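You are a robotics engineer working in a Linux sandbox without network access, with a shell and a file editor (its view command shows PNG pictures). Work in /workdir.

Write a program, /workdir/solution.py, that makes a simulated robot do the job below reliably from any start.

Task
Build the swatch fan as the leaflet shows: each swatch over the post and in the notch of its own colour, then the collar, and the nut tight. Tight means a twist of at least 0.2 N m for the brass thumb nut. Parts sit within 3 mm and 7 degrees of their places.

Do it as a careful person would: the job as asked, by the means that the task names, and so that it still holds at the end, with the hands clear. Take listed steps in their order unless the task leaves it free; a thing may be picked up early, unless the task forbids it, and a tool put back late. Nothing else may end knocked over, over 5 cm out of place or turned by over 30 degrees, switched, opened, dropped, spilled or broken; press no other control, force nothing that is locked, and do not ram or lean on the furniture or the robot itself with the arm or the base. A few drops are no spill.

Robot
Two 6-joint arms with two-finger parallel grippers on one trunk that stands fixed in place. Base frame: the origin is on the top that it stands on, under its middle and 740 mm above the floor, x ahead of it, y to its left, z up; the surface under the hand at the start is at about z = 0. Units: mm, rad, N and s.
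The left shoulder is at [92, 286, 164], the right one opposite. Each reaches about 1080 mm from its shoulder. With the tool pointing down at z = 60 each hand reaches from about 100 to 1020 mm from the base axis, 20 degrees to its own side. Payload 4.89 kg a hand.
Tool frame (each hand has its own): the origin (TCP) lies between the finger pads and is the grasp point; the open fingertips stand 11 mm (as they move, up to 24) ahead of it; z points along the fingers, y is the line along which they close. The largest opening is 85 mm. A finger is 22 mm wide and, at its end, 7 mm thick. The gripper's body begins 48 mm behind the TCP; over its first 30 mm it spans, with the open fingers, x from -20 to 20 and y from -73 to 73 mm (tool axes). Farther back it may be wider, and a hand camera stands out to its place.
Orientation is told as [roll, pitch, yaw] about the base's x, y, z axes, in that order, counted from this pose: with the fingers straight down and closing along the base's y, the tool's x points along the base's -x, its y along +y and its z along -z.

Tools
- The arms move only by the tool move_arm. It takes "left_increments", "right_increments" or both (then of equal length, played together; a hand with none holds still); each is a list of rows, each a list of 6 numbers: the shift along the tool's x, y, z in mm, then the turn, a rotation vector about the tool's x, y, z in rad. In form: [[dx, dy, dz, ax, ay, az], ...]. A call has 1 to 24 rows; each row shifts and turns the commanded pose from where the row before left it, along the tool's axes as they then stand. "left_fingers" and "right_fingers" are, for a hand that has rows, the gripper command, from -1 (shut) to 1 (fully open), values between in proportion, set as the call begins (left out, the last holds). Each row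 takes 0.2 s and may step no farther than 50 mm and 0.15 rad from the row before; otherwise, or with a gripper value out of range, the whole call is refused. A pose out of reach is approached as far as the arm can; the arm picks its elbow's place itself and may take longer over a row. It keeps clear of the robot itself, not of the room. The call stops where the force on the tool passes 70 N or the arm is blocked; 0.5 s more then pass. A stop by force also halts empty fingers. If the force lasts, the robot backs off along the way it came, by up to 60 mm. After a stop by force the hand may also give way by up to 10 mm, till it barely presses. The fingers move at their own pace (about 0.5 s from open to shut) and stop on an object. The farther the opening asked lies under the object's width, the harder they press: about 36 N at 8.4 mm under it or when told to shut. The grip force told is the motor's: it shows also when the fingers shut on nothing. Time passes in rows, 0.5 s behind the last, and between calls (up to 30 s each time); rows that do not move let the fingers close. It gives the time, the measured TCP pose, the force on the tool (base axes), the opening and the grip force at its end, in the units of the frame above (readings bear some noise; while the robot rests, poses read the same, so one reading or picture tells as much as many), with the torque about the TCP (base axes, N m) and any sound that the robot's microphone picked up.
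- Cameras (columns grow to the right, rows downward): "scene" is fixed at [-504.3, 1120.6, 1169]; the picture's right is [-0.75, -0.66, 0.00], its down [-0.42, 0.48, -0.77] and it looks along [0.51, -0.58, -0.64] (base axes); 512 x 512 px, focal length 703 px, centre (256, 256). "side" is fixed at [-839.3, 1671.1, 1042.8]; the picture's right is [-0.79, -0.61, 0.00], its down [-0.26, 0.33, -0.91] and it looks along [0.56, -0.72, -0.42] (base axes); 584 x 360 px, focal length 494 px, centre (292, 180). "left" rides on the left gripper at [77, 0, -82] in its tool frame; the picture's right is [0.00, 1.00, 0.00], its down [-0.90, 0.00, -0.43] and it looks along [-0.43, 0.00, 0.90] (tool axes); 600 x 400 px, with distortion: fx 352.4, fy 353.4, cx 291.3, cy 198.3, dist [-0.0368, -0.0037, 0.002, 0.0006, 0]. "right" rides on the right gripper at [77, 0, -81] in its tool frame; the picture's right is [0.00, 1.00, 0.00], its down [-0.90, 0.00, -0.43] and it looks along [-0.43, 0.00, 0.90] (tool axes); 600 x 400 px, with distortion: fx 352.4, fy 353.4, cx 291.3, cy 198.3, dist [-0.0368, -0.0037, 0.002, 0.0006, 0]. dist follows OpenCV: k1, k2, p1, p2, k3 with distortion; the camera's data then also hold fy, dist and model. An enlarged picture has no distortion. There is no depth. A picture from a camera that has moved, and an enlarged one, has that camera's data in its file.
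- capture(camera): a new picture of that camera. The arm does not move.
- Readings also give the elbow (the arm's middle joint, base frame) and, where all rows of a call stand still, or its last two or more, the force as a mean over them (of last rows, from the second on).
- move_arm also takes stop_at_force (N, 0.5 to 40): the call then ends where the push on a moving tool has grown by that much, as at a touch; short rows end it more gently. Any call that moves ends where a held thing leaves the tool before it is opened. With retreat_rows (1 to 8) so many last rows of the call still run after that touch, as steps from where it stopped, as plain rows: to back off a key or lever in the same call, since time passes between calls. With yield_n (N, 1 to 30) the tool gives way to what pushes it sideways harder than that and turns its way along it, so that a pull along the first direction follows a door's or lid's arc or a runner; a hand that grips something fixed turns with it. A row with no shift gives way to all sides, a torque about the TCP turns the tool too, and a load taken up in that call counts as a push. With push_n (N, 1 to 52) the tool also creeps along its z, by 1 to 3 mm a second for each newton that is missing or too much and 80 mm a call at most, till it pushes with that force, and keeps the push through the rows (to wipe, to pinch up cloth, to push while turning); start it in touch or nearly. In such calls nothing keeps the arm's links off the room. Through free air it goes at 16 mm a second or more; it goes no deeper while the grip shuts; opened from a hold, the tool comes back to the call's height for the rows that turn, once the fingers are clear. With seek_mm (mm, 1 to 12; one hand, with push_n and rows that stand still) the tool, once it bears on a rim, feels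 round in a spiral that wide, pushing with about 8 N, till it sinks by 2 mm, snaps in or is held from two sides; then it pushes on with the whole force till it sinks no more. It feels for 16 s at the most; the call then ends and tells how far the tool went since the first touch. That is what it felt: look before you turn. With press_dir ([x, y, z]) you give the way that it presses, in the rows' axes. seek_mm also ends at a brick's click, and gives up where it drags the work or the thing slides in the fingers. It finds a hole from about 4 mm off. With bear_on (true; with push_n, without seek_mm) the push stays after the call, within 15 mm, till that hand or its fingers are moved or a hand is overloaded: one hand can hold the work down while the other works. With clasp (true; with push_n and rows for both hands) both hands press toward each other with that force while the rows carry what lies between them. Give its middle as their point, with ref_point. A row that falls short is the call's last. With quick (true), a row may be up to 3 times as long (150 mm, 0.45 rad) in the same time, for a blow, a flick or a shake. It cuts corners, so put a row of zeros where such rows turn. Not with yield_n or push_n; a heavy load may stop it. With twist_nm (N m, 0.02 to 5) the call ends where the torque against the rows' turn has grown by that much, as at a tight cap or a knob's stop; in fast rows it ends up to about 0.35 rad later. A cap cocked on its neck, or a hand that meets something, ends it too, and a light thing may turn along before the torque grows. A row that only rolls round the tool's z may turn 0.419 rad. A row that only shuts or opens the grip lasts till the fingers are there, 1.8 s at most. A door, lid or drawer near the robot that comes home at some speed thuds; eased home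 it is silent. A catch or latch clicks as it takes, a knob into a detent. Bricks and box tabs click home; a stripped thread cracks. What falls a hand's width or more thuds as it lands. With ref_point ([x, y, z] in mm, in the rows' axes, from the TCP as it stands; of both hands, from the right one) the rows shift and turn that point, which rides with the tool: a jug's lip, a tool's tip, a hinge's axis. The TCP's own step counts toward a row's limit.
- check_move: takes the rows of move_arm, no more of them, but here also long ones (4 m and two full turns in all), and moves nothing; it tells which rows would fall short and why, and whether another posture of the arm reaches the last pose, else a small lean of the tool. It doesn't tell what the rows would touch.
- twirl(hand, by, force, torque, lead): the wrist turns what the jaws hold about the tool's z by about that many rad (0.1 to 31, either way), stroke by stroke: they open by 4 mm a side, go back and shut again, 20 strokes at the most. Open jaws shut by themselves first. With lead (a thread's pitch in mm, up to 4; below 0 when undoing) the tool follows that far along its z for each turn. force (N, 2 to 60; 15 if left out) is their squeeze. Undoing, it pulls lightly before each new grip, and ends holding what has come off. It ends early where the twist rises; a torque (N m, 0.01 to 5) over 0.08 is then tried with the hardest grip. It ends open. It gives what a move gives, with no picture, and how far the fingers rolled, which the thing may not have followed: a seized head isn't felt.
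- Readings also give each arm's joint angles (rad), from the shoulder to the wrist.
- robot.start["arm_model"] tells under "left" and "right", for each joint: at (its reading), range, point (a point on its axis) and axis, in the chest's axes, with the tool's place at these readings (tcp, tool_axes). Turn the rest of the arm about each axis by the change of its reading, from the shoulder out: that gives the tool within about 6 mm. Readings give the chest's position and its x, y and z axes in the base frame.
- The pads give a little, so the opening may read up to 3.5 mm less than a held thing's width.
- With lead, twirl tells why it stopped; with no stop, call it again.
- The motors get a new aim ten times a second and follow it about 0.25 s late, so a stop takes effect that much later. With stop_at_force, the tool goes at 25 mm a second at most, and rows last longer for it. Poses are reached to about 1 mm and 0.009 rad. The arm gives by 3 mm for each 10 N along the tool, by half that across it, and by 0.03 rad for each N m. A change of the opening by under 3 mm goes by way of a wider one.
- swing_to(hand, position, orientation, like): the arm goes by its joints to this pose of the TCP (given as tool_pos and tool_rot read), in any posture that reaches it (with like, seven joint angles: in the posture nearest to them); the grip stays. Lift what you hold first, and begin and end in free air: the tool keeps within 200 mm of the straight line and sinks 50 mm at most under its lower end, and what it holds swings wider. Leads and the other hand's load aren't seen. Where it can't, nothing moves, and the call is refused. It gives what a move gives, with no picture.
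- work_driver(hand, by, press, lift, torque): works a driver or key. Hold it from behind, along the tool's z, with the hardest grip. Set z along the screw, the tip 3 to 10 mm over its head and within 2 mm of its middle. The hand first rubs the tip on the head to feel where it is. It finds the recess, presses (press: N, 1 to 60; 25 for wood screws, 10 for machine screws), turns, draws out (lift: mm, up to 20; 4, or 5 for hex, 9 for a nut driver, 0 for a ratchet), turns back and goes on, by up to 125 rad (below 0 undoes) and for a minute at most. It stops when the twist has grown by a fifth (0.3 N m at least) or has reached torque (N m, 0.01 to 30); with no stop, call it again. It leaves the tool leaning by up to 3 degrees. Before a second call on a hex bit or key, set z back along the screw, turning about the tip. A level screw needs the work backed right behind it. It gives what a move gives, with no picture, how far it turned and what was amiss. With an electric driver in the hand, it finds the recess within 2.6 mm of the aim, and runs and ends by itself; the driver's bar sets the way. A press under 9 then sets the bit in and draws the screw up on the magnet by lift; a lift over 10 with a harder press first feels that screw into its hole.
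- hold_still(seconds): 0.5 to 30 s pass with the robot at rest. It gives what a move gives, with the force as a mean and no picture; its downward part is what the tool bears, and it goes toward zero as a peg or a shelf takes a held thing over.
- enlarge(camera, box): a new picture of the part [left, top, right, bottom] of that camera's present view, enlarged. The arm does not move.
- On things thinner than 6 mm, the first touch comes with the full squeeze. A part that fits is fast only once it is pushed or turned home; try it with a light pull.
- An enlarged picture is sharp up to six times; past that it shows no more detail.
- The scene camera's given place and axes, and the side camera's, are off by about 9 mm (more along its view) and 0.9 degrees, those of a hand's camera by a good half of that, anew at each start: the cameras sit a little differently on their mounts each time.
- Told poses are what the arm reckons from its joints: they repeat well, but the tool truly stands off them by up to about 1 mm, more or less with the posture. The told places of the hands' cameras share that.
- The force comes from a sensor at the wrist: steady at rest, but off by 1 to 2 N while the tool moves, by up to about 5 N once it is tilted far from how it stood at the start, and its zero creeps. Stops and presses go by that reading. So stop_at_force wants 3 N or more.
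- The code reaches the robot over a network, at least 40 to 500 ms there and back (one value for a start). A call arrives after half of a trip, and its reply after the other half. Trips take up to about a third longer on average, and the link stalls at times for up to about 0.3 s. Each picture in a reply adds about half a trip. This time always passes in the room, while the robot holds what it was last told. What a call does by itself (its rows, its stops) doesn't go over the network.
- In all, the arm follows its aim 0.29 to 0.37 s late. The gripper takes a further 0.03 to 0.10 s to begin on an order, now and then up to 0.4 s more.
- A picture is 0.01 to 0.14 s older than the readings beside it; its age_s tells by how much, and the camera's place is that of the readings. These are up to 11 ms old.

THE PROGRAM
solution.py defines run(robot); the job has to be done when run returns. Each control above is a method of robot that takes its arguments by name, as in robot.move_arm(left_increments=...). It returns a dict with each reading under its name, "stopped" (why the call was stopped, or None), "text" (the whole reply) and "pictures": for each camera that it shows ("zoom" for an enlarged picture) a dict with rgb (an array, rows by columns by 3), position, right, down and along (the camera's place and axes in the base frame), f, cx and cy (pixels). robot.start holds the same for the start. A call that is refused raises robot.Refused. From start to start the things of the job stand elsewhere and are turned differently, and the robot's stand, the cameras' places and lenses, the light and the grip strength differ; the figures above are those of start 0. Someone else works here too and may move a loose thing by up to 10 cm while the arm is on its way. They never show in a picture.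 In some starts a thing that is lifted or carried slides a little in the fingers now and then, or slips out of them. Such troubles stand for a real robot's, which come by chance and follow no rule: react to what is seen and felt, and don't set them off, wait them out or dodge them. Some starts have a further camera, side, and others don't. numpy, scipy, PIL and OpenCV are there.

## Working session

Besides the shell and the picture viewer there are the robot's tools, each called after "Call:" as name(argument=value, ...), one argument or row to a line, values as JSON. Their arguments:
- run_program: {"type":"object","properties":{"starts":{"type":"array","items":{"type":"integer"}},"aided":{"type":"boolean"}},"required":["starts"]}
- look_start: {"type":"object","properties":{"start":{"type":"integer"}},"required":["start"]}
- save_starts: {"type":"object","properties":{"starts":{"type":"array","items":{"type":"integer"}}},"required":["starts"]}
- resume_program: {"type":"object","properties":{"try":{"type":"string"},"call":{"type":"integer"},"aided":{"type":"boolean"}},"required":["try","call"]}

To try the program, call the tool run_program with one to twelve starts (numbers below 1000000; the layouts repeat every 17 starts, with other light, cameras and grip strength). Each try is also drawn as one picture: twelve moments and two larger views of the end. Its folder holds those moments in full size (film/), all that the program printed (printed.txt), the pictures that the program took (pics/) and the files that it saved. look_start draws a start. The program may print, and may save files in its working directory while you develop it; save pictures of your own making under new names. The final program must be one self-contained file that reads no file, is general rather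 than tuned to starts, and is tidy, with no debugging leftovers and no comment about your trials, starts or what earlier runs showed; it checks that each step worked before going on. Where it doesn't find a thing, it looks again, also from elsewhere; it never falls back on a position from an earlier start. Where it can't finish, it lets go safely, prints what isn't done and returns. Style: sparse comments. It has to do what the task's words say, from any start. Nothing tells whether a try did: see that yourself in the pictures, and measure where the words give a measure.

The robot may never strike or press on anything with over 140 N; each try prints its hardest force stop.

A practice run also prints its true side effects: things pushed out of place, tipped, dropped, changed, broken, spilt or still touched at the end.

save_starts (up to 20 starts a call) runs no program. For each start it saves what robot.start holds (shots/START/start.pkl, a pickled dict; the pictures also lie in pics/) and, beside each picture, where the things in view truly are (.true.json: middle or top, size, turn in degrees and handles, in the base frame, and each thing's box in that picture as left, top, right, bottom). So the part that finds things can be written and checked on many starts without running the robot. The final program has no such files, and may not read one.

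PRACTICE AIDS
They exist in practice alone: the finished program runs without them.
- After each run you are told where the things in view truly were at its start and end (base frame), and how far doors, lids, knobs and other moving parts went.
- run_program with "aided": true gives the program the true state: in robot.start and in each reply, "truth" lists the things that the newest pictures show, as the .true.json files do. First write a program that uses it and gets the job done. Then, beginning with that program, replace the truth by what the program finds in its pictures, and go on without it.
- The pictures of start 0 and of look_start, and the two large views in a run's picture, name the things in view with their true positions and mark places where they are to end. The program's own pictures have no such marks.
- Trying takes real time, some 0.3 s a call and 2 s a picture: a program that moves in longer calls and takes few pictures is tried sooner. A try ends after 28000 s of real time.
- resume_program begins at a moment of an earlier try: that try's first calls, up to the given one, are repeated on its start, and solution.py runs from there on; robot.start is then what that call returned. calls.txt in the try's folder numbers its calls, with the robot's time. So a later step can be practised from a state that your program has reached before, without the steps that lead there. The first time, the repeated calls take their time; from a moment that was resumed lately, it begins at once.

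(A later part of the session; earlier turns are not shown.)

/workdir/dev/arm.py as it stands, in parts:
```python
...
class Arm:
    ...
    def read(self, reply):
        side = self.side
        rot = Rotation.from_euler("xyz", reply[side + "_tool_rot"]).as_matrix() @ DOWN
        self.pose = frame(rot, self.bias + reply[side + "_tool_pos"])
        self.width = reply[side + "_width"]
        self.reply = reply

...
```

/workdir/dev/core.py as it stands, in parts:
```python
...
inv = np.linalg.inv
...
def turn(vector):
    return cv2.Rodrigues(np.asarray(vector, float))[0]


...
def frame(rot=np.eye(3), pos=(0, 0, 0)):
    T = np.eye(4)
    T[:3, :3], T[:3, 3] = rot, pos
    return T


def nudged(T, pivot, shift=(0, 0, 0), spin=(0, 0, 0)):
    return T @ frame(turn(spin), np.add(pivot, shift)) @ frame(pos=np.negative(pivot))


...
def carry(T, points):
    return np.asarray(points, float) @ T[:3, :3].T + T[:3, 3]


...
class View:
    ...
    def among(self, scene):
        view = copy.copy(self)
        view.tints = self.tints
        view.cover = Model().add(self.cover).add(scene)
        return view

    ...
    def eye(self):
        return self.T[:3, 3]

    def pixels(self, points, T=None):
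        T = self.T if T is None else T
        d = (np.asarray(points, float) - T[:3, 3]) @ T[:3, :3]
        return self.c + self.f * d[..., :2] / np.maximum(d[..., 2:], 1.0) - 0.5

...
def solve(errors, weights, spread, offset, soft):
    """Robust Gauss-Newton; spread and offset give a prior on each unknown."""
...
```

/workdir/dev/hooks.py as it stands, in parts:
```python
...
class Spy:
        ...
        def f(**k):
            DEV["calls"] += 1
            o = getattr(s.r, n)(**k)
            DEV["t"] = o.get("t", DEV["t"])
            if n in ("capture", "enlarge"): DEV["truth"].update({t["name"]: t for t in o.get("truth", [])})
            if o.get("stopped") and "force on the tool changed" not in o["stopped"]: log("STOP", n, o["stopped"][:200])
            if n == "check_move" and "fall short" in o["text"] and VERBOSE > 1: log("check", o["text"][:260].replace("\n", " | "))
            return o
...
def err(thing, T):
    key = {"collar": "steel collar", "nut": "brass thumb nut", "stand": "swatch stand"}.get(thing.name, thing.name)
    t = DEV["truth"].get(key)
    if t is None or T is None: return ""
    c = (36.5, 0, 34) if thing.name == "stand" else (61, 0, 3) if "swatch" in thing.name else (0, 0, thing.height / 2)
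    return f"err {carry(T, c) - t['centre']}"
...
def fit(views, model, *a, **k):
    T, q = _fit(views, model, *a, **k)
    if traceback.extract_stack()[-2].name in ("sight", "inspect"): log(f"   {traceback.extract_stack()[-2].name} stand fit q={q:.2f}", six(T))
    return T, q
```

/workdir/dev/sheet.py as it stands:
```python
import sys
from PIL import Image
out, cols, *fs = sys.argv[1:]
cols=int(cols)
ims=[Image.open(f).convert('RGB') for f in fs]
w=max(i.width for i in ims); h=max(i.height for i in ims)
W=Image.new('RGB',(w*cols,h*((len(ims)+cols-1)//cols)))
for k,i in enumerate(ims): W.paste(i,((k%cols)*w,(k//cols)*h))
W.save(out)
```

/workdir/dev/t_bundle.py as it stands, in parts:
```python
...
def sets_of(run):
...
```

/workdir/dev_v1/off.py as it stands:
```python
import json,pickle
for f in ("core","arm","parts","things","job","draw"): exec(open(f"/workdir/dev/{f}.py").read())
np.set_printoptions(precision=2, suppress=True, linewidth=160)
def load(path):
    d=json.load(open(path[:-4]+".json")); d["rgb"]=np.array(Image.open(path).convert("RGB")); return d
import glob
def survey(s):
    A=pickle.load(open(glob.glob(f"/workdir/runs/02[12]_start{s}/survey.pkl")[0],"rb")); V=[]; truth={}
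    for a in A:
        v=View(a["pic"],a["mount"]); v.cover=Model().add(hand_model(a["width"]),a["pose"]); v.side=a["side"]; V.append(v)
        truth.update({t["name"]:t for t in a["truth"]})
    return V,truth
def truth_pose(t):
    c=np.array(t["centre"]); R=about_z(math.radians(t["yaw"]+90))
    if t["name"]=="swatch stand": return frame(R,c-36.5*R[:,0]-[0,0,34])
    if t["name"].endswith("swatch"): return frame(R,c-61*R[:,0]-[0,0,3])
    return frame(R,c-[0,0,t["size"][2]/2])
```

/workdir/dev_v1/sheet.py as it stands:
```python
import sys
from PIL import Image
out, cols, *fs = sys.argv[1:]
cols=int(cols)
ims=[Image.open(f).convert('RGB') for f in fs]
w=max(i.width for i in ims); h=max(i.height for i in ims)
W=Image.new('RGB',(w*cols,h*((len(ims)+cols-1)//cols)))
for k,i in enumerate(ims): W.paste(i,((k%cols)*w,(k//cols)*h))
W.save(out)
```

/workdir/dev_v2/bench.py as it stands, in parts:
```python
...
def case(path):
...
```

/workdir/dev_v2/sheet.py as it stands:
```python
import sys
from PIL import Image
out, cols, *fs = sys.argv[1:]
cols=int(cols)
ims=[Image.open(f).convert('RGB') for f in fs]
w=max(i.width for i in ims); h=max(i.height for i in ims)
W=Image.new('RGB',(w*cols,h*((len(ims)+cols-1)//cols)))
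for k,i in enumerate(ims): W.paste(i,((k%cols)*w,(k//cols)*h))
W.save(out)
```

```bash
cd /workdir && cat > dev/t_bundle2.py <<'EOF'
import sys
exec(open('/workdir/dev/t_bundle.py').read().split('for run in sys.argv')[0])
def one(thing,T,ms):
    def res(x):
        P=nudged(T,thing.pivot,x[:3],x[3:6]*0.01); R=[]
        for i,m in enumerate(ms):
            v=m['view']; C=v.T@frame(turn([x[6]*.01,x[7]*.01,0]),[*x[8+2*i:10+2*i],0])
            R.append(np.sum((v.pixels(carry(P,m['points']),C)-m['found'])*m['across'],1)/m['scale']*np.sqrt(m['weight']))
        return np.concatenate(R)
    x=np.zeros(12); spread=np.r_[10,10,10,10,10,10,.6,.3,.3,.3,.3,.3]
    r0=res(x); J=np.array([(res(np.eye(12)[i]*1e-3)-r0)/1e-3 for i in range(12)]).T
    for soft in (3,1,.5,.25,.15,.15,.15):
        w=1/(1+((r0+J@x)/soft)**2)**2/.4**2; H=J.T@(J*w[:,None])+np.diag(spread**-2.); x=-np.linalg.solve(H,J.T@(w*r0))
    return x,np.sqrt(np.diag(inv(H)))
for run in sys.argv[1:]:
    for side,S in sets_of(run).items():
        print(run,np.array(side))
        for thing,T,ms,tr in S[:12]:
            x,s=one(thing,T,ms); print(f"   {thing.name:14s}",np.degrees(x[6:8]*.01),'+-',np.degrees(s[6:8]*.01),'z err',err(thing,T,tr)[2].round(1),'->',err(thing,nudged(T,thing.pivot,x[:3],x[3:6]*.01),tr)[2].round(1))
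EOF
timeout 560 python3 dev/t_bundle2.py runs/045_start206 runs/045_start52 runs/045_start57 runs/045_start55
```

```text
runs/045_start206 [3.6 6.2 2.8]
   stand          [-0.27 -0.04] +- [0.04 0.04] z err -1.1 -> 0.2
   red swatch     [-0.21  0.06] +- [0.06 0.05] z err -2.7 -> -1.0
   red swatch     [-0.42 -0.04] +- [0.12 0.05] z err -4.0 -> 1.4
   orange swatch  [-0.23 -0.05] +- [0.06 0.05] z err -4.7 -> -1.0
   orange swatch  [-0.86 -0.06] +- [0.08 0.05] z err -4.4 -> 6.9
   yellow swatch  [-0.34 -0.01] +- [0.07 0.05] z err -3.0 -> 0.1
   stand          [-0.31  0.02] +- [0.05 0.04] z err -0.8 -> 1.0
   yellow swatch  [-0.18  0.02] +- [0.06 0.05] z err -6.0 -> -2.3
   yellow swatch  [-0.28 -0.03] +- [0.06 0.05] z err -3.1 -> -0.5
   yellow swatch  [0.16 0.09] +- [0.07 0.05] z err 3.3 -> 1.5
   yellow swatch  [-0.22 -0.03] +- [0.06 0.05] z err -3.7 -> -1.6
   green swatch   [-0.26  0.01] +- [0.06 0.05] z err -3.9 -> -1.2
runs/045_start52 [-3.   3.7 -4.1]
   stand          [-0.4   0.01] +- [0.04 0.04] z err -1.0 -> 0.9
   orange swatch  [-0.38  0.01] +- [0.06 0.04] z err -4.1 -> -0.4
   green swatch   [-0.28  0.05] +- [0.06 0.05] z err -4.6 -> -1.5
   green swatch   [-0.38 -0.  ] +- [0.07 0.05] z err -4.3 -> -0.2
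   purple swatch  [-0.28  0.02] +- [0.06 0.05] z err -4.7 -> -1.6
   purple swatch  [-0.3  -0.03] +- [0.06 0.05] z err -4.4 -> -1.3
runs/045_start52 [ 2.7 -2.7  3. ]
   red swatch     [-0.02  0.03] +- [0.06 0.04] z err -0.5 -> -0.3
   red swatch     [-0.04  0.05] +- [0.06 0.05] z err -0.2 -> -0.0
   orange swatch  [-0.04  0.02] +- [0.06 0.05] z err -0.7 -> -0.4
   yellow swatch  [-0.1   0.03] +- [0.05 0.05] z err -0.3 -> 0.5
   yellow swatch  [-0.04  0.  ] +- [0.05 0.05] z err -0.6 -> -0.5
   blue swatch    [-0.01  0.04] +- [0.05 0.04] z err -0.2 -> -0.2
   stand          [-0.16  0.06] +- [0.04 0.04] z err 1.6 -> 2.3
   blue swatch    [-0.05  0.01] +- [0.06 0.05] z err -0.0 -> 0.3
runs/045_start57 [ 0.5 -1.1  4. ]
   stand          [-0.25  0.03] +- [0.04 0.04] z err -0.6 -> 0.4
   red swatch     [-0.17  0.03] +- [0.06 0.05] z err -2.9 -> -1.5
   orange swatch  [-0.23  0.05] +- [0.06 0.05] z err -2.5 -> -0.4
   orange swatch  [-0.23  0.06] +- [0.06 0.05] z err -2.9 -> -0.8
   green swatch   [-0.2   0.05] +- [0.06 0.05] z err -3.0 -> -0.8
   green swatch   [-0.21  0.04] +- [0.06 0.05] z err -2.8 -> -0.9
   purple swatch  [-0.16  0.04] +- [0.06 0.05] z err -2.0 -> -0.7
   purple swatch  [-0.22  0.02] +- [0.06 0.05] z err -3.5 -> -1.5
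   stand          [-0.3   0.01] +- [0.04 0.04] z err -0.8 -> 0.9
runs/045_start57 [ 0.7 -2.7  1.6]
   red swatch     [0.04 0.08] +- [0.06 0.05] z err -0.6 -> -1.0
   yellow swatch  [-0.07  0.12] +- [0.06 0.05] z err -0.4 -> 0.4
   stand          [-0.08  0.07] +- [0.05 0.04] z err 0.5 -> 1.1
   yellow swatch  [-0.07  0.08] +- [0.06 0.05] z err -1.1 -> -0.4
   blue swatch    [0.01 0.04] +- [0.06 0.05] z err -0.6 -> -0.6
   blue swatch    [-0.01  0.13] +- [0.07 0.05] z err -0.0 -> -0.8
runs/045_start55 [2.7 0.2 1.8]
   stand          [0.01 0.04] +- [0.04 0.04] z err 0.3 -> 0.3
   red swatch     [0.02 0.09] +- [0.06 0.05] z err -0.6 -> -1.0
   red swatch     [-0.29  0.13] +- [0.08 0.05] z err -0.9 -> 3.0
   orange swatch  [0.01 0.11] +- [0.06 0.05] z err -0.6 -> -0.7
   yellow swatch  [0.   0.11] +- [0.05 0.05] z err 0.0 -> -0.1
   yellow swatch  [-0.21  0.03] +- [0.09 0.05] z err -0.1 -> 2.1
   green swatch   [-0.01  0.06] +- [0.06 0.05] z err -0.4 -> -0.6
   blue swatch    [0.09 0.07] +- [0.06 0.05] z err -0.2 -> -1.0
   blue swatch    [-0.41 -0.  ] +- [0.08 0.05] z err -0.5 -> 4.2
   purple swatch  [0.05 0.06] +- [0.06 0.05] z err -0.8 -> -1.3
   stand          [-0.04  0.09] +- [0.04 0.04] z err 0.5 -> 0.4
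runs/045_start55 [-4.   0.8 -8.4]
   orange swatch  [-0.14  0.09] +- [0.05 0.05] z err -1.6 -> -0.5
   green swatch   [-0.15  0.13] +- [0.06 0.05] z err -1.7 -> -0.7
   purple swatch  [-0.12  0.13] +- [0.05 0.05] z err -2.3 -> -1.0
```

```bash
cd /workdir && cat > dev/t_align.py <<'EOF'
import sys
exec(open('/workdir/dev/bench.py').read().split('if __name__')[0])
TILTS=np.linspace(-0.015,0.015,11)
C0=frame(np.array([[0,-.9,-.43],[1,0,0],[0,-.43,.9]])/np.array([1,.9975,.9975]),(76.9,0,-81.9))
def tilted(v,t):
    w=copy.copy(v); w.T=v.T@inv(C0)@frame(turn([0,t,0]))@C0; return w
for run in sys.argv[1:]:
    n={}
    for p in sorted(glob.glob(run+'/m_*.pkl')):
        thing,V,scene,truth,T,q=case(p)
        if len(V)<2 or q<0.45 or T is None or not ('swatch' in thing.name or thing.name=='stand') or (thing.name!='stand' and T[2,3]>17.5): continue
        side=tuple((inv(V[0].told)@V[0].T)[:3,3].round(1))
        if side!=tuple((inv(V[1].told)@V[1].T)[:3,3].round(1)): continue
        n[side]=n.get(side,0)+1
        if n[side]>4: continue
        V=[v.among(scene) for v in V]; t0=time.process_time()
        F=[fit([tilted(v,t) for v in V],thing.model,T,thing.spread,pivot=thing.pivot,slack=0.1) for t in TILTS]; Q=np.array([f[1] for f in F])
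        w=np.exp(30*(Q-Q.max())); t=w@TILTS/w.sum(); P,q2=fit([tilted(v,t) for v in V],thing.model,T,thing.spread,pivot=thing.pivot,slack=0.3)
        print(run[5:],np.array(side),f"{thing.name:14s} tilt {math.degrees(t):.2f} q {q:.2f}->{q2:.2f} z {err(thing,T,truth)[2]:.1f}->{err(thing,P,truth)[2]:.1f}",Q,f"{time.process_time()-t0:.1f}s",flush=True)
EOF
timeout 560 python3 dev/t_align.py runs/045_start206 runs/045_start52 runs/045_start57 runs/045_start55 runs/045_start56 runs/045_start51
```

```text
045_start206 [3.6 6.2 2.8] stand          tilt -0.40 q 0.60->0.64 z -1.1->0.0 [0.49 0.58 0.62 0.63 0.59 0.52 0.46 0.44 0.45 0.42 0.33] 1.8s
045_start206 [3.6 6.2 2.8] red swatch     tilt -0.61 q 0.65->0.70 z -2.7->0.8 [0.64 0.71 0.69 0.63 0.59 0.56 0.48 0.45 0.36 0.35 0.37] 0.5s
045_start206 [3.6 6.2 2.8] orange swatch  tilt -0.38 q 0.76->0.79 z -4.7->-1.0 [0.48 0.7  0.77 0.8  0.73 0.66 0.58 0.56 0.49 0.38 0.38] 0.5s
045_start206 [3.6 6.2 2.8] yellow swatch  tilt -0.45 q 0.67->0.71 z -3.0->-0.4 [0.63 0.67 0.73 0.7  0.69 0.61 0.55 0.49 0.45 0.41 0.41] 0.5s
045_start52 [-3.   3.7 -4.1] stand          tilt -0.54 q 0.56->0.66 z -1.0->0.2 [0.54 0.62 0.66 0.6  0.51 0.4  0.39 0.38 0.35 0.35 0.31] 2.7s
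045_start52 [ 2.7 -2.7  3. ] red swatch     tilt -0.02 q 0.98->0.98 z -0.5->-0.4 [0.65 0.69 0.84 0.91 0.96 0.97 0.94 0.91 0.8  0.73 0.67] 1.1s
045_start52 [-3.   3.7 -4.1] orange swatch  tilt -0.58 q 0.76->0.88 z -4.1->-0.6 [0.83 0.86 0.88 0.82 0.78 0.74 0.68 0.63 0.61 0.63 0.59] 1.2s
045_start52 [ 2.7 -2.7  3. ] yellow swatch  tilt -0.17 q 0.96->0.96 z -0.3->0.6 [0.74 0.83 0.9  0.93 0.95 0.94 0.89 0.74 0.62 0.65 0.61] 0.8s
045_start52 [-3.   3.7 -4.1] green swatch   tilt -0.32 q 0.75->0.84 z -4.6->-2.3 [0.73 0.76 0.79 0.81 0.81 0.74 0.7  0.7  0.67 0.64 0.38] 0.9s
045_start52 [ 2.7 -2.7  3. ] blue swatch    tilt 0.00 q 0.98->0.98 z -0.2->-0.2 [0.67 0.67 0.77 0.89 0.96 0.96 0.94 0.91 0.81 0.78 0.69] 1.1s
045_start52 [ 2.7 -2.7  3. ] stand          tilt -0.21 q 0.49->0.52 z 1.6->2.1 [0.3  0.32 0.4  0.49 0.51 0.46 0.37 0.32 0.31 0.27 0.26] 2.6s
045_start52 [-3.   3.7 -4.1] purple swatch  tilt -0.33 q 0.68->0.68 z -4.7->-2.6 [0.44 0.66 0.68 0.68 0.68 0.63 0.6  0.59 0.58 0.55 0.51] 0.5s
045_start57 [ 0.5 -1.1  4. ] stand          tilt -0.40 q 0.71->0.75 z -0.6->0.3 [0.54 0.65 0.74 0.76 0.69 0.59 0.5  0.43 0.38 0.35 0.29] 1.9s
045_start57 [ 0.7 -2.7  1.6] red swatch     tilt -0.25 q 0.65->0.62 z -0.6->0.8 [0.48 0.55 0.57 0.57 0.6  0.58 0.52 0.46 0.39 0.4  0.32] 0.8s
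045_start57 [ 0.5 -1.1  4. ] orange swatch  tilt -0.18 q 0.85->0.88 z -2.5->-1.4 [0.57 0.64 0.81 0.86 0.87 0.84 0.82 0.71 0.59 0.49 0.42] 0.8s
045_start57 [ 0.7 -2.7  1.6] yellow swatch  tilt 0.28 q 0.84->0.76 z -0.4->-2.7 [0.64 0.65 0.56 0.56 0.65 0.7  0.74 0.73 0.74 0.69 0.55] 0.8s
045_start57 [ 0.7 -2.7  1.6] stand          tilt -0.04 q 0.53->0.53 z 0.5->0.8 [0.32 0.32 0.36 0.43 0.49 0.51 0.44 0.39 0.37 0.38 0.37] 2.6s
045_start57 [ 0.5 -1.1  4. ] green swatch   tilt -0.21 q 0.92->0.95 z -3.0->-1.5 [0.69 0.82 0.89 0.92 0.93 0.91 0.84 0.8  0.76 0.69 0.65] 0.8s
045_start57 [ 0.7 -2.7  1.6] blue swatch    tilt 0.12 q 0.85->0.84 z -0.6->-1.3 [0.62 0.62 0.65 0.7  0.79 0.81 0.81 0.79 0.75 0.72 0.69] 0.8s
045_start57 [ 0.5 -1.1  4. ] purple swatch  tilt -0.35 q 0.91->0.93 z -2.0->-0.1 [0.82 0.87 0.9  0.92 0.91 0.83 0.77 0.68 0.57 0.53 0.51] 0.8s
045_start55 [2.7 0.2 1.8] stand          tilt 0.01 q 0.71->0.71 z 0.3->0.3 [0.31 0.38 0.42 0.51 0.65 0.69 0.65 0.55 0.48 0.42 0.37] 1.9s
045_start55 [2.7 0.2 1.8] red swatch     tilt -0.48 q 0.78->0.76 z -0.6->2.4 [0.61 0.7  0.77 0.73 0.67 0.64 0.56 0.49 0.45 0.4  0.4 ] 0.8s
045_start55 [-4.   0.8 -8.4] orange swatch  tilt 0.08 q 0.67->0.64 z -1.6->-2.4 [0.39 0.47 0.48 0.57 0.63 0.62 0.59 0.61 0.58 0.58 0.42] 0.8s
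045_start55 [2.7 0.2 1.8] yellow swatch  tilt -0.35 q 0.87->0.81 z 0.0->2.5 [0.67 0.75 0.78 0.8  0.78 0.74 0.62 0.52 0.51 0.49 0.5 ] 0.8s
045_start55 [-4.   0.8 -8.4] green swatch   tilt -0.68 q 0.73->0.74 z -1.7->3.0 [0.7  0.7  0.66 0.62 0.6  0.5  0.47 0.45 0.57 0.57 0.56] 0.8s
045_start55 [2.7 0.2 1.8] blue swatch    tilt 0.25 q 0.86->0.81 z -0.2->-1.5 [0.52 0.53 0.53 0.57 0.63 0.74 0.81 0.8  0.75 0.7  0.62] 0.8s
045_start55 [-4.   0.8 -8.4] purple swatch  tilt 0.33 q 0.65->0.56 z -2.3->-4.9 [0.36 0.4  0.41 0.43 0.48 0.5  0.52 0.53 0.52 0.49 0.5 ] 0.8s
045_start56 [ 7.2  2.7 -5. ] stand          tilt -0.14 q 0.77->0.77 z 0.9->1.2 [0.42 0.49 0.55 0.66 0.74 0.7  0.64 0.54 0.46 0.4  0.36] 1.6s
045_start56 [-1.9 -0.3 -3.2] red swatch     tilt -0.02 q 0.79->0.80 z -1.5->-1.4 [0.66 0.63 0.73 0.77 0.78 0.79 0.79 0.71 0.72 0.7  0.67] 0.7s
045_start56 [-1.9 -0.3 -3.2] stand          tilt -0.15 q 0.60->0.61 z -0.1->0.3 [0.36 0.41 0.46 0.54 0.6  0.56 0.51 0.42 0.35 0.32 0.31] 1.4s
045_start56 [-1.9 -0.3 -3.2] red swatch     tilt -0.14 q 0.70->0.68 z -0.9->-0.4 [0.44 0.48 0.56 0.67 0.69 0.69 0.58 0.56 0.53 0.49 0.48] 0.5s
045_start56 [ 7.2  2.7 -5. ] orange swatch  tilt -0.15 q 0.86->0.87 z -0.7->0.1 [0.56 0.65 0.8  0.85 0.87 0.87 0.77 0.68 0.57 0.48 0.47] 0.5s
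045_start56 [-1.9 -0.3 -3.2] yellow swatch  tilt -0.40 q 0.76->0.78 z -0.8->1.7 [0.73 0.78 0.79 0.78 0.77 0.76 0.73 0.67 0.6  0.58 0.58] 0.8s
045_start56 [ 7.2  2.7 -5. ] green swatch   tilt 0.01 q 0.84->0.84 z -0.4->-0.5 [0.52 0.49 0.62 0.77 0.82 0.83 0.83 0.77 0.65 0.59 0.53] 0.5s
045_start56 [ 7.2  2.7 -5. ] stand          tilt -0.21 q 0.47->0.50 z 0.4->1.2 [0.34 0.36 0.4  0.49 0.49 0.45 0.4  0.37 0.36 0.32 0.29] 2.2s
045_start51 [1.8 1.2 1.4] stand          tilt -0.14 q 0.78->0.79 z 0.6->0.8 [0.46 0.49 0.6  0.71 0.77 0.74 0.66 0.57 0.46 0.44 0.37] 1.7s
045_start51 [ 1.5 -6.4 -1.8] red swatch     tilt 0.25 q 0.94->0.95 z 0.2->-1.2 [0.62 0.56 0.6  0.65 0.78 0.88 0.91 0.89 0.88 0.82 0.71] 0.5s
045_start51 [1.8 1.2 1.4] orange swatch  tilt -0.09 q 0.91->0.91 z -0.5->-0.1 [0.65 0.73 0.81 0.86 0.89 0.92 0.83 0.76 0.74 0.68 0.61] 0.5s
045_start51 [ 1.5 -6.4 -1.8] yellow swatch  tilt -0.13 q 0.96->0.94 z 0.4->1.2 [0.57 0.81 0.84 0.87 0.88 0.91 0.82 0.76 0.63 0.56 0.63] 0.7s
045_start51 [1.8 1.2 1.4] green swatch   tilt -0.07 q 0.92->0.93 z -0.7->-0.3 [0.59 0.67 0.8  0.85 0.9  0.91 0.86 0.78 0.72 0.66 0.6 ] 1.0s
045_start51 [ 1.5 -6.4 -1.8] blue swatch    tilt 0.21 q 0.97->0.97 z 0.2->-0.9 [0.63 0.64 0.64 0.68 0.79 0.89 0.92 0.89 0.87 0.81 0.76] 0.5s
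045_start51 [1.8 1.2 1.4] purple swatch  tilt 0.07 q 0.83->0.82 z -1.5->-2.2 [0.5  0.55 0.62 0.67 0.72 0.79 0.77 0.72 0.65 0.63 0.45] 0.6s
```

```bash
cd /workdir && cut -c1-170 runs/045_start206/log.txt | sed -n '/===== green/,$p' | grep -v "find \|stand fit" | head -170; echo; cut -c1-170 runs/045_start51/log.txt | sed -n '/===== nut/,$p' | grep -v "stand fit"
```

```text
[456 1059s] ===== green swatch
[459 1070s] #82 match green swatch x1 q=0.71 [ 320.22 -375.63   14.28] [-0.48  0.49 -2.73] err [ 0.17  2.48 -1.24]  cpu 2.6
[463 1079s] #83 match green swatch x2 q=0.66 [ 319.73 -376.52   11.68] [ 1.22  0.54 -2.76] err [-0.31  1.48 -3.93]  cpu 4.5
[465 1079s] plan green swatch right [30.   0.  22.9] [0. 0. 0.] twist 0.30 cpu 0.2
[468 1090s] #84 approach green swatch q=0.95 moved [-1.05 -0.36  3.37] [-0.1   0.02 -0.11]
[472 1098s]    holding 12.0 grip N 43.7
[476 1104s] #85 sight green swatch q=0.83 moved [-0.24 -0.25  1.81] [-0.54  0.57  0.02]
[476 1104s] #86 sight stand q=0.55 moved [-1.    0.04  1.46] [0.   0.   0.03]
[479 1117s]    down [-1.27 -0.93 18.57] stop
[482 1132s]    down [-0.92 -0.44  0.5 ] stop
[488 1140s] #87 match green swatch x1 q=0.70 [ 129.74 -777.68   46.38] [-1.27 -1.95 59.61] err [-1.54 -1.06  9.45]  cpu 3.9
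[491 1150s] #88 match green swatch x2 q=0.63 [ 130.73 -776.49   33.93] [-3.51 -2.49 59.74] err [-0.76  0.31 -3.66]  cpu 6.2
[491 1150s] sits green swatch True [-0.49  0.28  0.14] [-1.63  0.73 -0.2 ]
[491 1150s] ===== blue swatch
[494 1161s] #89 match blue swatch x1 q=0.58 [ 292.52 -937.31   16.6 ] [ 0.17  1.41 -2.54] err [-1.48 -0.02  0.09]  cpu 2.0
[497 1169s] #90 match blue swatch x2 q=0.67 [ 293.39 -936.75   12.03] [-0.73  0.5  -2.65] err [-0.65  0.46 -3.49]  cpu 4.4
[499 1169s] plan blue swatch right [30.   0.  22.9] [0. 0. 0.] twist 1.28 cpu 0.2
[502 1180s] #91 approach blue swatch q=0.92 moved [-0.73  0.37  3.22] [ 0.05 -0.07  0.1 ]
[506 1188s]    holding 12.0 grip N 44.0
[510 1193s] #92 sight blue swatch q=0.81 moved [-0.09 -0.18  0.49] [0.31 0.32 0.08]
[510 1193s] #93 sight stand q=0.52 moved [-0.75  0.68  2.43] [ 0.01 -0.   -0.03]
[514 1212s]    down [-0.73 -0.19  1.23] stop
[520 1221s] #94 match blue swatch x1 q=0.73 [ 129.58 -778.63   49.97] [-1.7   4.41 40.45] err [-1.98 -1.01  1.04]  cpu 3.0
[524 1231s] #95 match blue swatch x2 q=0.60 [ 130.27 -776.83   38.86] [-2.45 -2.07 39.9 ] err [-1.11  0.41 -3.99]  cpu 4.6
[524 1231s] sits blue swatch True [-0.74  0.02  0.15] [-1.02  0.8  -0.15]
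[524 1231s] ===== purple swatch
[527 1242s] #96 match purple swatch x1 q=0.62 [ 313.1  -497.49   13.34] [ 0.56  0.09 -2.84] err [-1.97  0.46 -1.77]  cpu 2.3
[530 1250s] #97 match purple swatch x2 q=0.71 [ 313.75 -497.33   12.  ] [-0.59  0.66 -2.7 ] err [-1.29  0.82 -3.68]  cpu 3.7
[532 1250s] plan purple swatch right [30.   0.  22.9] [0. 0. 0.] twist 0.68 cpu 0.1
[535 1261s] #98 approach purple swatch q=0.93 moved [-0.97  0.12  3.24] [ 0.05 -0.05 -0.13]
[539 1268s]    holding 12.0 grip N 43.3
[543 1273s] #99 sight purple swatch q=0.85 moved [ 0.07 -0.16  0.93] [0.6  0.39 0.21]
[543 1273s] #100 sight stand q=0.50 moved [-0.37  0.52  0.49] [-0.01 -0.    0.18]
[545 1278s]    down [ 0.44 -1.48 28.  ] stop
[548 1292s]    down [ 0.16 -0.98 10.98] stop
[550 1300s]    down [ 0.17 -1.18  5.23] stop
[552 1308s]    down [ 0.03 -1.74  2.95] stop
[554 1315s]    down [ 0.07 -1.71  2.6 ] stop
[556 1322s]    down [-0.06 -1.71  2.61] stop
[558 1328s]    down [ 0.06 -1.62  2.62] stop
[560 1334s]    down [-0.03 -1.57  2.61] stop
[562 1340s]    down [-0.03 -1.91  2.67] stop
[564 1346s]    down [ 0.12 -1.71  2.64] stop
Trying again: the purple swatch does not go down the post.
[569 1356s] #101 match stand x1 q=0.35 [ 132.57 -778.42    3.37] [-1.76 -2.06 70.76] err [-1.92  0.18 -0.27]  cpu 2.6
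[571 1356s] #102 match stand x1 q=0.30 [ 130.32 -778.23    4.8 ] [-0.09  0.07 70.51] err [-2.5   0.24  0.73]  cpu 1.7
[575 1368s] #103 match stand x2 q=0.33 [ 133.91 -777.51    1.67] [-2.37 -2.18 71.1 ] err [-1.04  1.39 -2.14]  cpu 4.2
[578 1375s] #104 match stand x1 q=0.38 [ 134.27 -776.5     2.59] [-2.02 -2.26 70.95] err [-0.51  2.19 -1.05]  cpu 2.7
[582 1385s] #105 match stand x2 q=0.33 [ 133.98 -777.54    1.74] [-2.26 -2.21 71.11] err [-0.95  1.3  -2.01]  cpu 3.1
[597 1410s] #106 match stand x1 q=0.29 [ 129.86 -778.08    7.8 ] [-0.09 -0.09 70.54] err [-3.05  0.34  3.81]  cpu 2.4
[599 1410s] #107 match stand x1 q=0.30 [ 130.27 -778.15    5.9 ] [-0.16 -0.06 70.53] err [-2.64  0.32  1.87]  cpu 2.1
[603 1422s] #108 match stand x2 q=0.36 [ 133.99 -777.39    1.33] [-1.75 -2.37 71.15] err [-0.88  1.18 -2.17]  cpu 6.3
[608 1436s] #109 sight purple swatch q=0.86 moved [-0.59  0.06  1.93] [ 0.06  7.41 -0.02]
[608 1436s] #110 sight stand q=0.48 moved [-0.69  0.22 -0.65] [-0.02  0.01 -0.11]
[610 1440s]    down [-0.05 -1.07 28.51] stop
[613 1454s]    down [-0.1  -0.48 11.22] stop
[615 1464s]    down [-0.01 -0.53  3.44] stop
[617 1471s]    down [ 0.05 -0.68  3.38] stop
[619 1478s]    down [-0.01 -0.51  3.42] stop
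[621 1484s]    down [ 0.02 -1.21  3.35] stop
[623 1489s]    down [-0.46 -1.17  3.35] stop
[625 1496s]    down [ 0.11 -0.99  3.38] stop
Trying again: the purple swatch does not go down the post.
[630 1506s] #111 match stand x1 q=0.36 [ 133.81 -779.12    2.99] [-1.84 -2.37 71.57] err [-1.34  0.58 -0.55]  cpu 3.6
[634 1516s] #112 match stand x2 q=0.34 [ 135.35 -778.49    1.41] [-2.21 -3.04 72.08] err [-0.54  1.24 -1.97]  cpu 7.0
[637 1526s] #113 match stand x1 q=0.38 [ 135.71 -777.35    2.67] [-2.07 -2.45 71.8 ] err [ 0.32  2.46 -0.92]  cpu 3.3
[641 1536s] #114 match stand x2 q=0.32 [ 135.7  -778.32    0.81] [-2.13 -3.15 72.07] err [-0.22  1.34 -2.48]  cpu 4.6
[656 1563s] #115 match stand x1 q=0.29 [ 133.24 -779.03   -1.51] [-0.31 -0.27 71.38] err [-0.33  0.62 -5.49]  cpu 2.4
[658 1563s] #116 match stand x1 q=0.29 [ 133.09 -778.86   -1.5 ] [-0.06 -0.08 71.36] err [-0.29  0.72 -5.48]  cpu 3.0
[662 1576s] #117 match stand x2 q=0.31 [ 136.05 -778.8     0.45] [-2.43 -3.33 72.26] err [-0.15  0.97 -2.88]  cpu 3.7
[670 1593s] STOP move_arm stopped in row 17 (right hand): the held thing left the tool; the commanded pose is now the measured one
Trying again: the purple swatch slipped out of the fingers.
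[674 1599s] #118 match stand x1 q=0.35 [ 133.62 -777.14    3.54] [-0.29 -0.1  70.91] err [ 0.42  2.46 -0.51]  cpu 1.8
[678 1608s] #119 match stand x2 q=0.41 [ 135.71 -778.      2.52] [-1.64 -2.64 71.79] err [ 0.37  1.55 -0.82]  cpu 2.9
[681 1615s] #120 match purple swatch x1 q=0.61 [ 340.38 -829.79   12.27] [ 12.4  -55.07 -61.12] err [  8.54 -40.75  39.25]  cpu 1.5
[684 1623s] #121 match purple swatch x2 q=0.87 [ 331.67 -775.01   -4.09] [ -4.77   2.57 -85.14] err [-0.93  2.31 -8.81]  cpu 2.0
[685 1623s] plan purple swatch right [30.   0.  22.9] [0. 0. 0.] twist -0.30 cpu 0.1
[688 1631s] #122 approach purple swatch q=0.72 moved [ 1.37 -0.18  7.7 ] [ 0.02  0.08 -0.03]
[690 1634s]    not arrived right (np.float64(3.9088717981239833), np.float64(0.006312090324118406)) stopped in row 5 (right hand): the force on the tool changed by as muc
Trying again: the fingers met something beside the purple swatch.
[695 1643s] #123 match stand x1 q=0.49 [ 135.86 -776.67    3.64] [-1.62 -2.97 71.62] err [0.48 2.73 0.46]  cpu 1.6
[699 1652s] #124 match stand x2 q=0.43 [ 135.7  -777.8     2.73] [-1.92 -2.55 71.76] err [ 0.33  1.9  -0.76]  cpu 3.0
[702 1659s] #125 match purple swatch x1 q=0.65 [ 335.13 -778.36    8.46] [  0.11  -0.23 -85.08] err [ 2.36 -1.13  2.55]  cpu 1.4
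[705 1666s] #126 match purple swatch x2 q=0.77 [ 333.17 -776.46    3.24] [ -2.14   2.56 -85.37] err [ 0.23  0.73 -3.19]  cpu 2.1
[706 1666s] plan purple swatch right [23.82  0.   25.25] [  0.   -28.65   0.  ] twist -0.36 cpu 0.1
[709 1673s] #127 approach purple swatch q=0.81 moved [-0.65 -0.57  2.17] [ 0.7  -0.04 -0.1 ]
[711 1676s]    not arrived right (np.float64(1.9478298795482953), np.float64(0.00873901383215585)) stopped in row 7 (right hand): the force on the tool changed by as much
[714 1682s]    holding 12.0 grip N 43.9
[714 1682s] set down purple swatch [33.49  0.07 12.66] [   0.55 -151.42   -0.4 ]
[717 1689s]    down [ 110.84 -150.67  -39.13] stop
[719 1693s]    laid at [ 294.1  -876.6    14.97] [ 0.17 -0.01 -1.87] cpu 0.1
[723 1698s] #128 match purple swatch x1 q=0.58 [ 292.9  -877.77   17.57] [-0.06  4.21 -1.23] err [-2.06 -0.08 -1.91]  cpu 1.4
[726 1706s] #129 match purple swatch x2 q=0.67 [ 293.76 -877.04   11.96] [-0.99  0.58 -1.69] err [-1.24  0.21 -3.64]  cpu 2.2
[728 1706s] plan purple swatch right [30.   0.  22.9] [0. 0. 0.] twist 1.27 cpu 0.1
[731 1715s] #130 approach purple swatch q=0.94 moved [-0.66 -0.07  3.2 ] [ 0.04 -0.03  0.12]
[735 1723s]    holding 12.0 grip N 43.4
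[739 1726s] #131 sight purple swatch q=0.86 moved [-0.13 -0.11  1.05] [0.87 0.43 0.36]
[739 1726s] #132 sight stand q=0.48 moved [-1.73  1.54  0.48] [-0.01  0.02 -0.3 ]
[741 1732s]    down [-0.5  -0.8  24.58] stop
[744 1745s]    down [-0.82 -1.03  8.73] stop
[746 1755s]    down [-0.58 -0.98  0.88] stop
[752 1763s] #133 match purple swatch x1 q=0.75 [ 131.45 -780.64   54.49] [-0.64 -2.9  21.87] err [-2.17 -0.9   8.36]  cpu 0.3
[756 1771s] #134 match purple swatch x2 q=0.60 [ 132.52 -779.58   44.24] [-2.58 -1.95 21.64] err [-0.94  0.06 -3.25]  cpu 2.6
[756 1771s] sits purple swatch True [ 0.4  -0.48  0.41] [-1.71  1.31 -0.2 ]
[756 1771s] ===== collar
[759 1779s] #135 match collar x1 q=0.88 [ 400.85 -323.15    6.29] [ 0.19  0.26 -0.  ] err [-2.13  0.84  0.29]  cpu 0.1
[762 1785s] #136 match collar x2 q=0.85 [ 402.23 -322.86    3.33] [1.74 0.29 0.01] err [-0.75  1.02 -2.68]  cpu 0.1
[764 1785s] plan collar right [ 0.    0.   25.23] [  0.   0. -60.] twist -0.91 cpu 0.2
[768 1795s] #137 approach collar q=0.09 moved [-0.38  0.17  0.  ] [ 0.01 -0.02  0.  ]
Trying again: the collar is no longer where it was.
[773 1805s] #138 match stand x1 q=0.49 [ 136.68 -778.41    3.78] [-1.91 -2.56 71.97] err [1.18 1.32 0.3 ]  cpu 3.7
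[777 1816s] #139 match stand x2 q=0.47 [ 135.42 -778.84    1.88] [-1.73 -2.13 72.16] err [ 0.07  0.98 -1.74]  cpu 7.4
[781 1831s] #140 match collar x1 q=0.71 [ 405.48 -345.21    2.67] [ -2.3  -88.24  -2.15] err [-57.52  18.99  -7.21]  cpu 1.6
[784 1838s] #141 match collar x2 q=0.51 [ 405.51 -349.5     1.56] [ -2.24 -89.96  -2.01] err [-57.49  14.69  -8.44]  cpu 3.1
[795 1852s] plan collar left [18.1  -0.05 10.1 ] [ 0.08 61.35 -0.13] twist 1.08 cpu 0.2
[799 1861s] #142 approach collar q=0.20 moved [-1.51  6.43  1.99] [0.04 0.   0.  ]
Trying again: the collar is no longer where it was.
[806 1875s] #143 match stand x1 q=0.49 [ 135.34 -777.47    3.63] [-1.86 -2.5  72.29] err [-0.31  2.32  0.13]  cpu 2.8
[810 1886s] #144 match stand x2 q=0.40 [ 135.36 -778.07    1.91] [-1.37 -2.98 72.34] err [-0.39  1.35 -1.19]  cpu 4.3
[814 1897s] #145 match collar x1 q=0.46 [ 405.12 -350.28    0.19] [ -2.54 -87.18  -2.45] err [-57.87  13.95  -9.62]  cpu 1.7
[817 1904s] #146 match collar x2 q=0.38 [ 407.88 -351.37    3.14] [ -1.74 -82.58  -1.89] err [-55.08  12.8   -6.34]  cpu 4.7
[820 1911s] #147 match collar x1 q=0.28 [ 397.67 -348.24    1.79] [119.33  -6.52 128.55] err [-57.37  15.33  -7.91]  cpu 1.8
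[822 1911s] #148 match collar x1 q=0.94 [ 457.03 -363.42    4.77] [-0.04  0.74  0.  ] err [-1.92  0.58 -1.23]  cpu 0.2
[825 1919s] #149 match collar x2 q=0.78 [ 458.05 -363.87    3.65] [ 0.06  0.37 -0.  ] err [-0.92  0.12 -2.35]  cpu 0.2
[827 1919s] plan collar right [ 0.    0.   25.23] [0. 0. 0.] twist 0.20 cpu 0.3
[830 1927s] #150 approach collar q=0.98 moved [-1.21  0.46  2.03] [ 0.03 -0.14  0.  ]
[834 1935s]    holding 20.4 grip N 44.0
[839 1942s] #151 sight collar q=0.64 moved [ 0.76 -0.77 -0.72] [-0.57 -0.66 -0.  ]
[839 1942s] #152 sight collar q=0.64 moved [ 0.76 -0.77 -0.72] [-0.57 -0.66 -0.  ]
[839 1942s] #153 sight collar q=0.64 moved [ 1.18 -0.78 -0.56] [-0.62 -6.07 -0.02]
[839 1942s] #154 sight collar q=0.64 moved [ 0.32 -0.78 -0.82] [-0.61  4.74  0.02]
[839 1942s] #155 sight collar q=0.49 moved [ 0.95 -0.68 -0.17] [ 0.05 -7.86  0.01]
[839 1942s] #156 sight collar q=0.63 moved [-0.35 -0.78 -0.93] [-0.6  12.81  0.07]
[839 1942s] #157 sight stand q=0.52 moved [ 0.88 -0.06  1.33] [ 0.    0.02 -0.06]
[841 1949s]    down [-0.22 -0.58 17.03] stop
[844 1962s]    down [-0.1  -0.76  0.59] stop
[850 1971s] #158 match collar x1 q=0.81 [ 134.47 -777.29   52.  ] [   0.46   -2.28 -108.14] err [0.36 2.81 1.  ]  cpu 0.2
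[854 1978s] #159 match collar x2 q=0.66 [ 133.64 -778.36   48.76] [-0.28 -0.6  -0.01] err [-0.4   1.66 -2.24]  cpu 5.3
[854 1978s] sits collar False [-1.08 -0.28 -4.45] [  0.91   2.19 -71.87]
Trying again: the collar does not sit in its place.
[857 1988s] #160 match stand x1 q=0.41 [ 136.37 -780.56    3.47] [-1.85 -2.4  72.49] err [ 0.66 -0.71 -0.06]  cpu 3.3
[861 1998s] #161 match stand x2 q=0.37 [ 136.29 -779.53    2.53] [-1.92 -2.45 72.47] err [ 0.53  0.33 -1.01]  cpu 6.6
[864 2009s] #162 match collar x1 q=0.82 [ 134.43 -777.38   51.37] [-1.87 -1.59  0.59] err [0.32 2.75 0.37]  cpu 0.2
[868 2018s] #163 match collar x2 q=0.66 [ 133.48 -778.25   48.46] [-0.56 -0.21  0.62] err [-0.54  1.79 -2.54]  cpu 2.3
[868 2018s] sits collar True [ 1.    0.82 -1.98] [  1.31   2.61 -71.84]
[868 2018s] ===== nut
[871 2025s] #164 match nut x1 q=0.85 [ 360.03 -595.78    7.31] [ 1.11 -0.15 -1.38] err [1.01 0.1  0.81]  cpu 0.2
[874 2031s] #165 match nut x2 q=0.61 [ 358.5  -595.5     3.03] [-0.26  0.25  8.3 ] err [-0.47  0.53 -3.47]  cpu 3.3
[876 2031s] plan nut right [ 0.   0.  26.6] [  0.   0. -60.] twist 0.02 cpu 0.3
[879 2040s] #166 approach nut q=0.99 moved [-1.14  1.77  2.66] [ 0.01  0.02 -9.61]
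[883 2048s]    holding 23.9 grip N 43.7
[887 2053s] #167 sight nut q=0.76 moved [ 0.1  -0.59 -1.06] [0.58 0.31 8.97]
[887 2053s] #168 sight stand q=0.58 moved [ 1.4   0.44 -0.51] [0.   0.01 0.21]
[889 2061s]    down [-0.22 -0.77  0.87] stop
[895 2069s] #169 match nut x1 q=0.87 [ 134.1  -777.57   65.72] [  0.79  -2.69 -49.37] err [0.79 2.48 0.21]  cpu 0.2
[899 2076s] #170 match nut x2 q=0.74 [ 133.2  -778.46   62.87] [ 0.55 -2.05 10.79] err [-0.03  1.46 -2.63]  cpu 6.2
[899 2076s] sits nut True [-0.97 -0.08 -1.07] [  1.3    0.13 -61.92]
[903 2076s] plan nut right [ 0.   0.  26.6] [  -0.   -0. -120.] twist -0.12 cpu 0.2
[907 2093s] #171 approach nut q=0.96 moved [0.72 0.53 2.04] [ 0.02  0.13 -0.08]
[910 2150s] twirl right 14.992 6 None twist -2.56
[917 2152s] plan nut right [ 0.   0.  26.6] [ 0.  0. 30.] twist 0.06 cpu 0.2
[921 2162s] #172 approach nut q=0.99 moved [-0.2  -1.24  0.58] [-0.17 -0.23  7.39]
[924 2221s] twirl right 14.992 6 None twist -2.23
[929 2222s] plan nut right [ 0.   0.  26.6] [  0.   0. 150.] twist -0.13 cpu 0.1
[933 2231s] #173 approach nut q=0.98 moved [-0.34 -1.38  0.06] [ 0.13 -0.05  0.97]
[936 2275s] STOP twirl the twist at the wrist rose to the torque asked for
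[936 2275s] twirl right 7.906 5 the twist at the wrist rose to the torque asked for twist -1.15
[941 2276s] plan nut right [ 0.   0.  26.6] [  -0.   -0. -150.] twist -0.10 cpu 0.1
[944 2283s] #174 approach nut q=0.98 moved [-0.12  1.11  0.76] [ 0.03  0.11 -8.28]
[976 2337s] wrench (0.24, 0.27) 0.279 calls 30

[289 703s] ===== nut
[295 719s] #52 match nut x1 q=0.97 [ 173.77 -273.16    5.39] [  4.52 -37.75 -10.86] err [ 0.78 -0.24  0.52]  cpu 1.7
[299 729s] #53 match nut x2 q=0.98 [ 173.71 -273.08    4.9 ] [  4.6  -37.63 -10.97] err [ 0.72 -0.17  0.03]  cpu 0.3
[374 772s] plan nut right [ 7.83  4.52 27.33] [ -59.03  -15.82 -139.63] twist 2.98 cpu 1.8
[378 789s] #54 approach nut q=0.98 moved [0.73 1.08 0.66] [ 0.14  0.03 -0.03]
[382 798s]    holding 24.1 grip N 38.2
[382 798s] set down nut [13.26  0.05 25.45] [-150.22  -40.5    63.64]
[386 812s]    down [203.21 -22.96 -59.7 ] stop
[388 816s]    laid at [326.86 165.5    7.67] [ -0.16   0.38 152.  ] cpu 0.2
[394 830s] #55 match nut x1 q=0.97 [326.36 166.48   7.55] [ -0.23   0.69 160.39] err [-0.65  1.54  1.05]  cpu 0.2
[397 837s] #56 match nut x2 q=0.97 [327.05 166.4    5.55] [ -0.     0.07 160.46] err [ 0.05  1.41 -0.95]  cpu 0.3
[399 837s] plan nut left [ 0.   0.  26.6] [  0.   0. 180.] twist 0.05 cpu 0.3
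[403 849s] #57 approach nut q=0.11 moved [-2.61  2.03  1.72] [-0.   -0.    7.08]
Trying again: the nut is no longer where it was.
[408 859s] #58 match stand x1 q=0.56 [243.89 -21.39   6.58] [-0.02 -0.04 72.78] err [-0.32  1.47  0.59]  cpu 0.7
[411 866s] #59 match stand x2 q=0.55 [244.12 -21.38   6.44] [ 0.    0.15 72.57] err [0.12 1.49 0.37]  cpu 0.7
[414 871s] #60 match nut x1 q=0.20 [314.09 166.4    8.79] [ 27.42 -23.56  -6.29] err [-11.57 -83.36   1.04]  cpu 1.4
[416 871s] #61 match nut x1 q=0.94 [324.42 247.3    8.62] [0.63 0.68 7.  ] err [1.5  0.24 2.12]  cpu 1.4
[419 883s] #62 match nut x2 q=0.93 [323.56 248.08   7.26] [0.34 0.93 7.1 ] err [0.67 1.05 0.76]  cpu 0.6
[421 883s] plan nut left [ 0.   0.  26.6] [  0.   0. -30.] twist -0.26 cpu 0.6
[424 892s] #63 approach nut q=0.96 moved [-0.57 -0.29 -0.71] [-0.25 -0.27 -0.24]
[428 901s]    holding 25.8 grip N 38.8
[432 906s] #64 sight nut q=0.96 moved [ 1.05  0.2  -0.76] [-0.14 -1.09 -0.17]
[432 906s] #65 sight stand q=0.60 moved [-0.4   0.21 -0.  ] [-0.01 -0.01  0.09]
[435 918s]    down [-0.42 -0.31 -0.19] free
[441 927s] #66 match nut x1 q=0.95 [243.88 -21.08  69.57] [ -0.92  -0.28 -17.19] err [-0.14  1.03  2.07]  cpu 0.3
[444 934s] #67 match nut x2 q=0.92 [244.39 -21.64  67.46] [ -0.67   0.01 -17.04] err [ 0.4   0.43 -0.04]  cpu 0.3
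[444 934s] sits nut True [ 0.24 -0.13  0.96] [ -0.56   0.35 -89.7 ]
[446 934s] plan nut left [ 0.   0.  26.6] [  0.   0. -30.] twist 0.07 cpu 0.1
[450 946s] #68 approach nut q=1.00 moved [-0.58  0.21  1.08] [-0.06 -0.02 -0.16]
[453 1005s] twirl left 14.992 6 None twist -2.35
[456 1006s] plan nut left [ 0.   0.  26.6] [ 0.  0. 90.] twist -0.26 cpu 0.1
[459 1015s] #69 approach nut q=0.98 moved [ 0.01  0.94 -0.23] [ 0.08 -0.06  0.04]
[462 1074s] twirl left 14.992 6 None twist -2.69
[465 1076s] plan nut left [ 0.   0.  26.6] [  -0.   -0. -120.] twist -0.06 cpu 0.1
[469 1087s] #70 approach nut q=0.99 moved [0.51 0.3  0.44] [-0.09  0.04  7.61]
[472 1130s] STOP twirl the twist at the wrist rose to the torque asked for
[472 1130s] twirl left 7.889 5 the twist at the wrist rose to the torque asked for twist -0.64
[475 1132s] plan nut left [ 0.   0.  26.6] [ -0.  -0. -90.] twist -0.11 cpu 0.1
[478 1138s] #71 approach nut q=0.99 moved [0.63 1.26 0.16] [-0.08  0.07 -3.09]
[517 1215s] wrench (0.24, 0.27) 0.281 calls 37
[522 1224s] #72 match nut x1 q=0.94 [242.55 -21.19  63.61] [ -0.53   0.26 -20.35] err [-0.41  1.86  2.11]  cpu 0.2
[525 1230s] #73 match nut x2 q=0.91 [242.8  -21.84  61.69] [ -0.23   0.61 -19.68] err [-0.13  1.17  0.19]  cpu 0.4
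[528 1236s] #74 match stand x1 q=0.46 [242.79 -22.23   6.94] [ 0.19  0.05 71.26] err [0.6  0.27 0.98]  cpu 3.2
[531 1246s] #75 match stand x2 q=0.51 [242.72 -21.72   6.04] [ 0.21 -0.09 71.47] err [0.36 0.77 0.15]  cpu 7.9
[531 1246s] review red swatch [0.58]
[531 1246s] review orange swatch [0.56]
[531 1246s] review yellow swatch [0.56]
[531 1246s] review green swatch [0.54]
[531 1246s] review blue swatch [0.54]
[531 1246s] review purple swatch [0.54]
The fan is built, and the nut bore 0.28 N m.
[534 1262s] end; cpu 93
```

```bash
cd /workdir/runs/045_start206 && python3 ../../dev/sheet.py /tmp/s.jpg 1 dbg_141_*.jpg dbg_121_*.jpg dbg_126_*.jpg dbg_110_*.jpg
```

```text
(no output)
```

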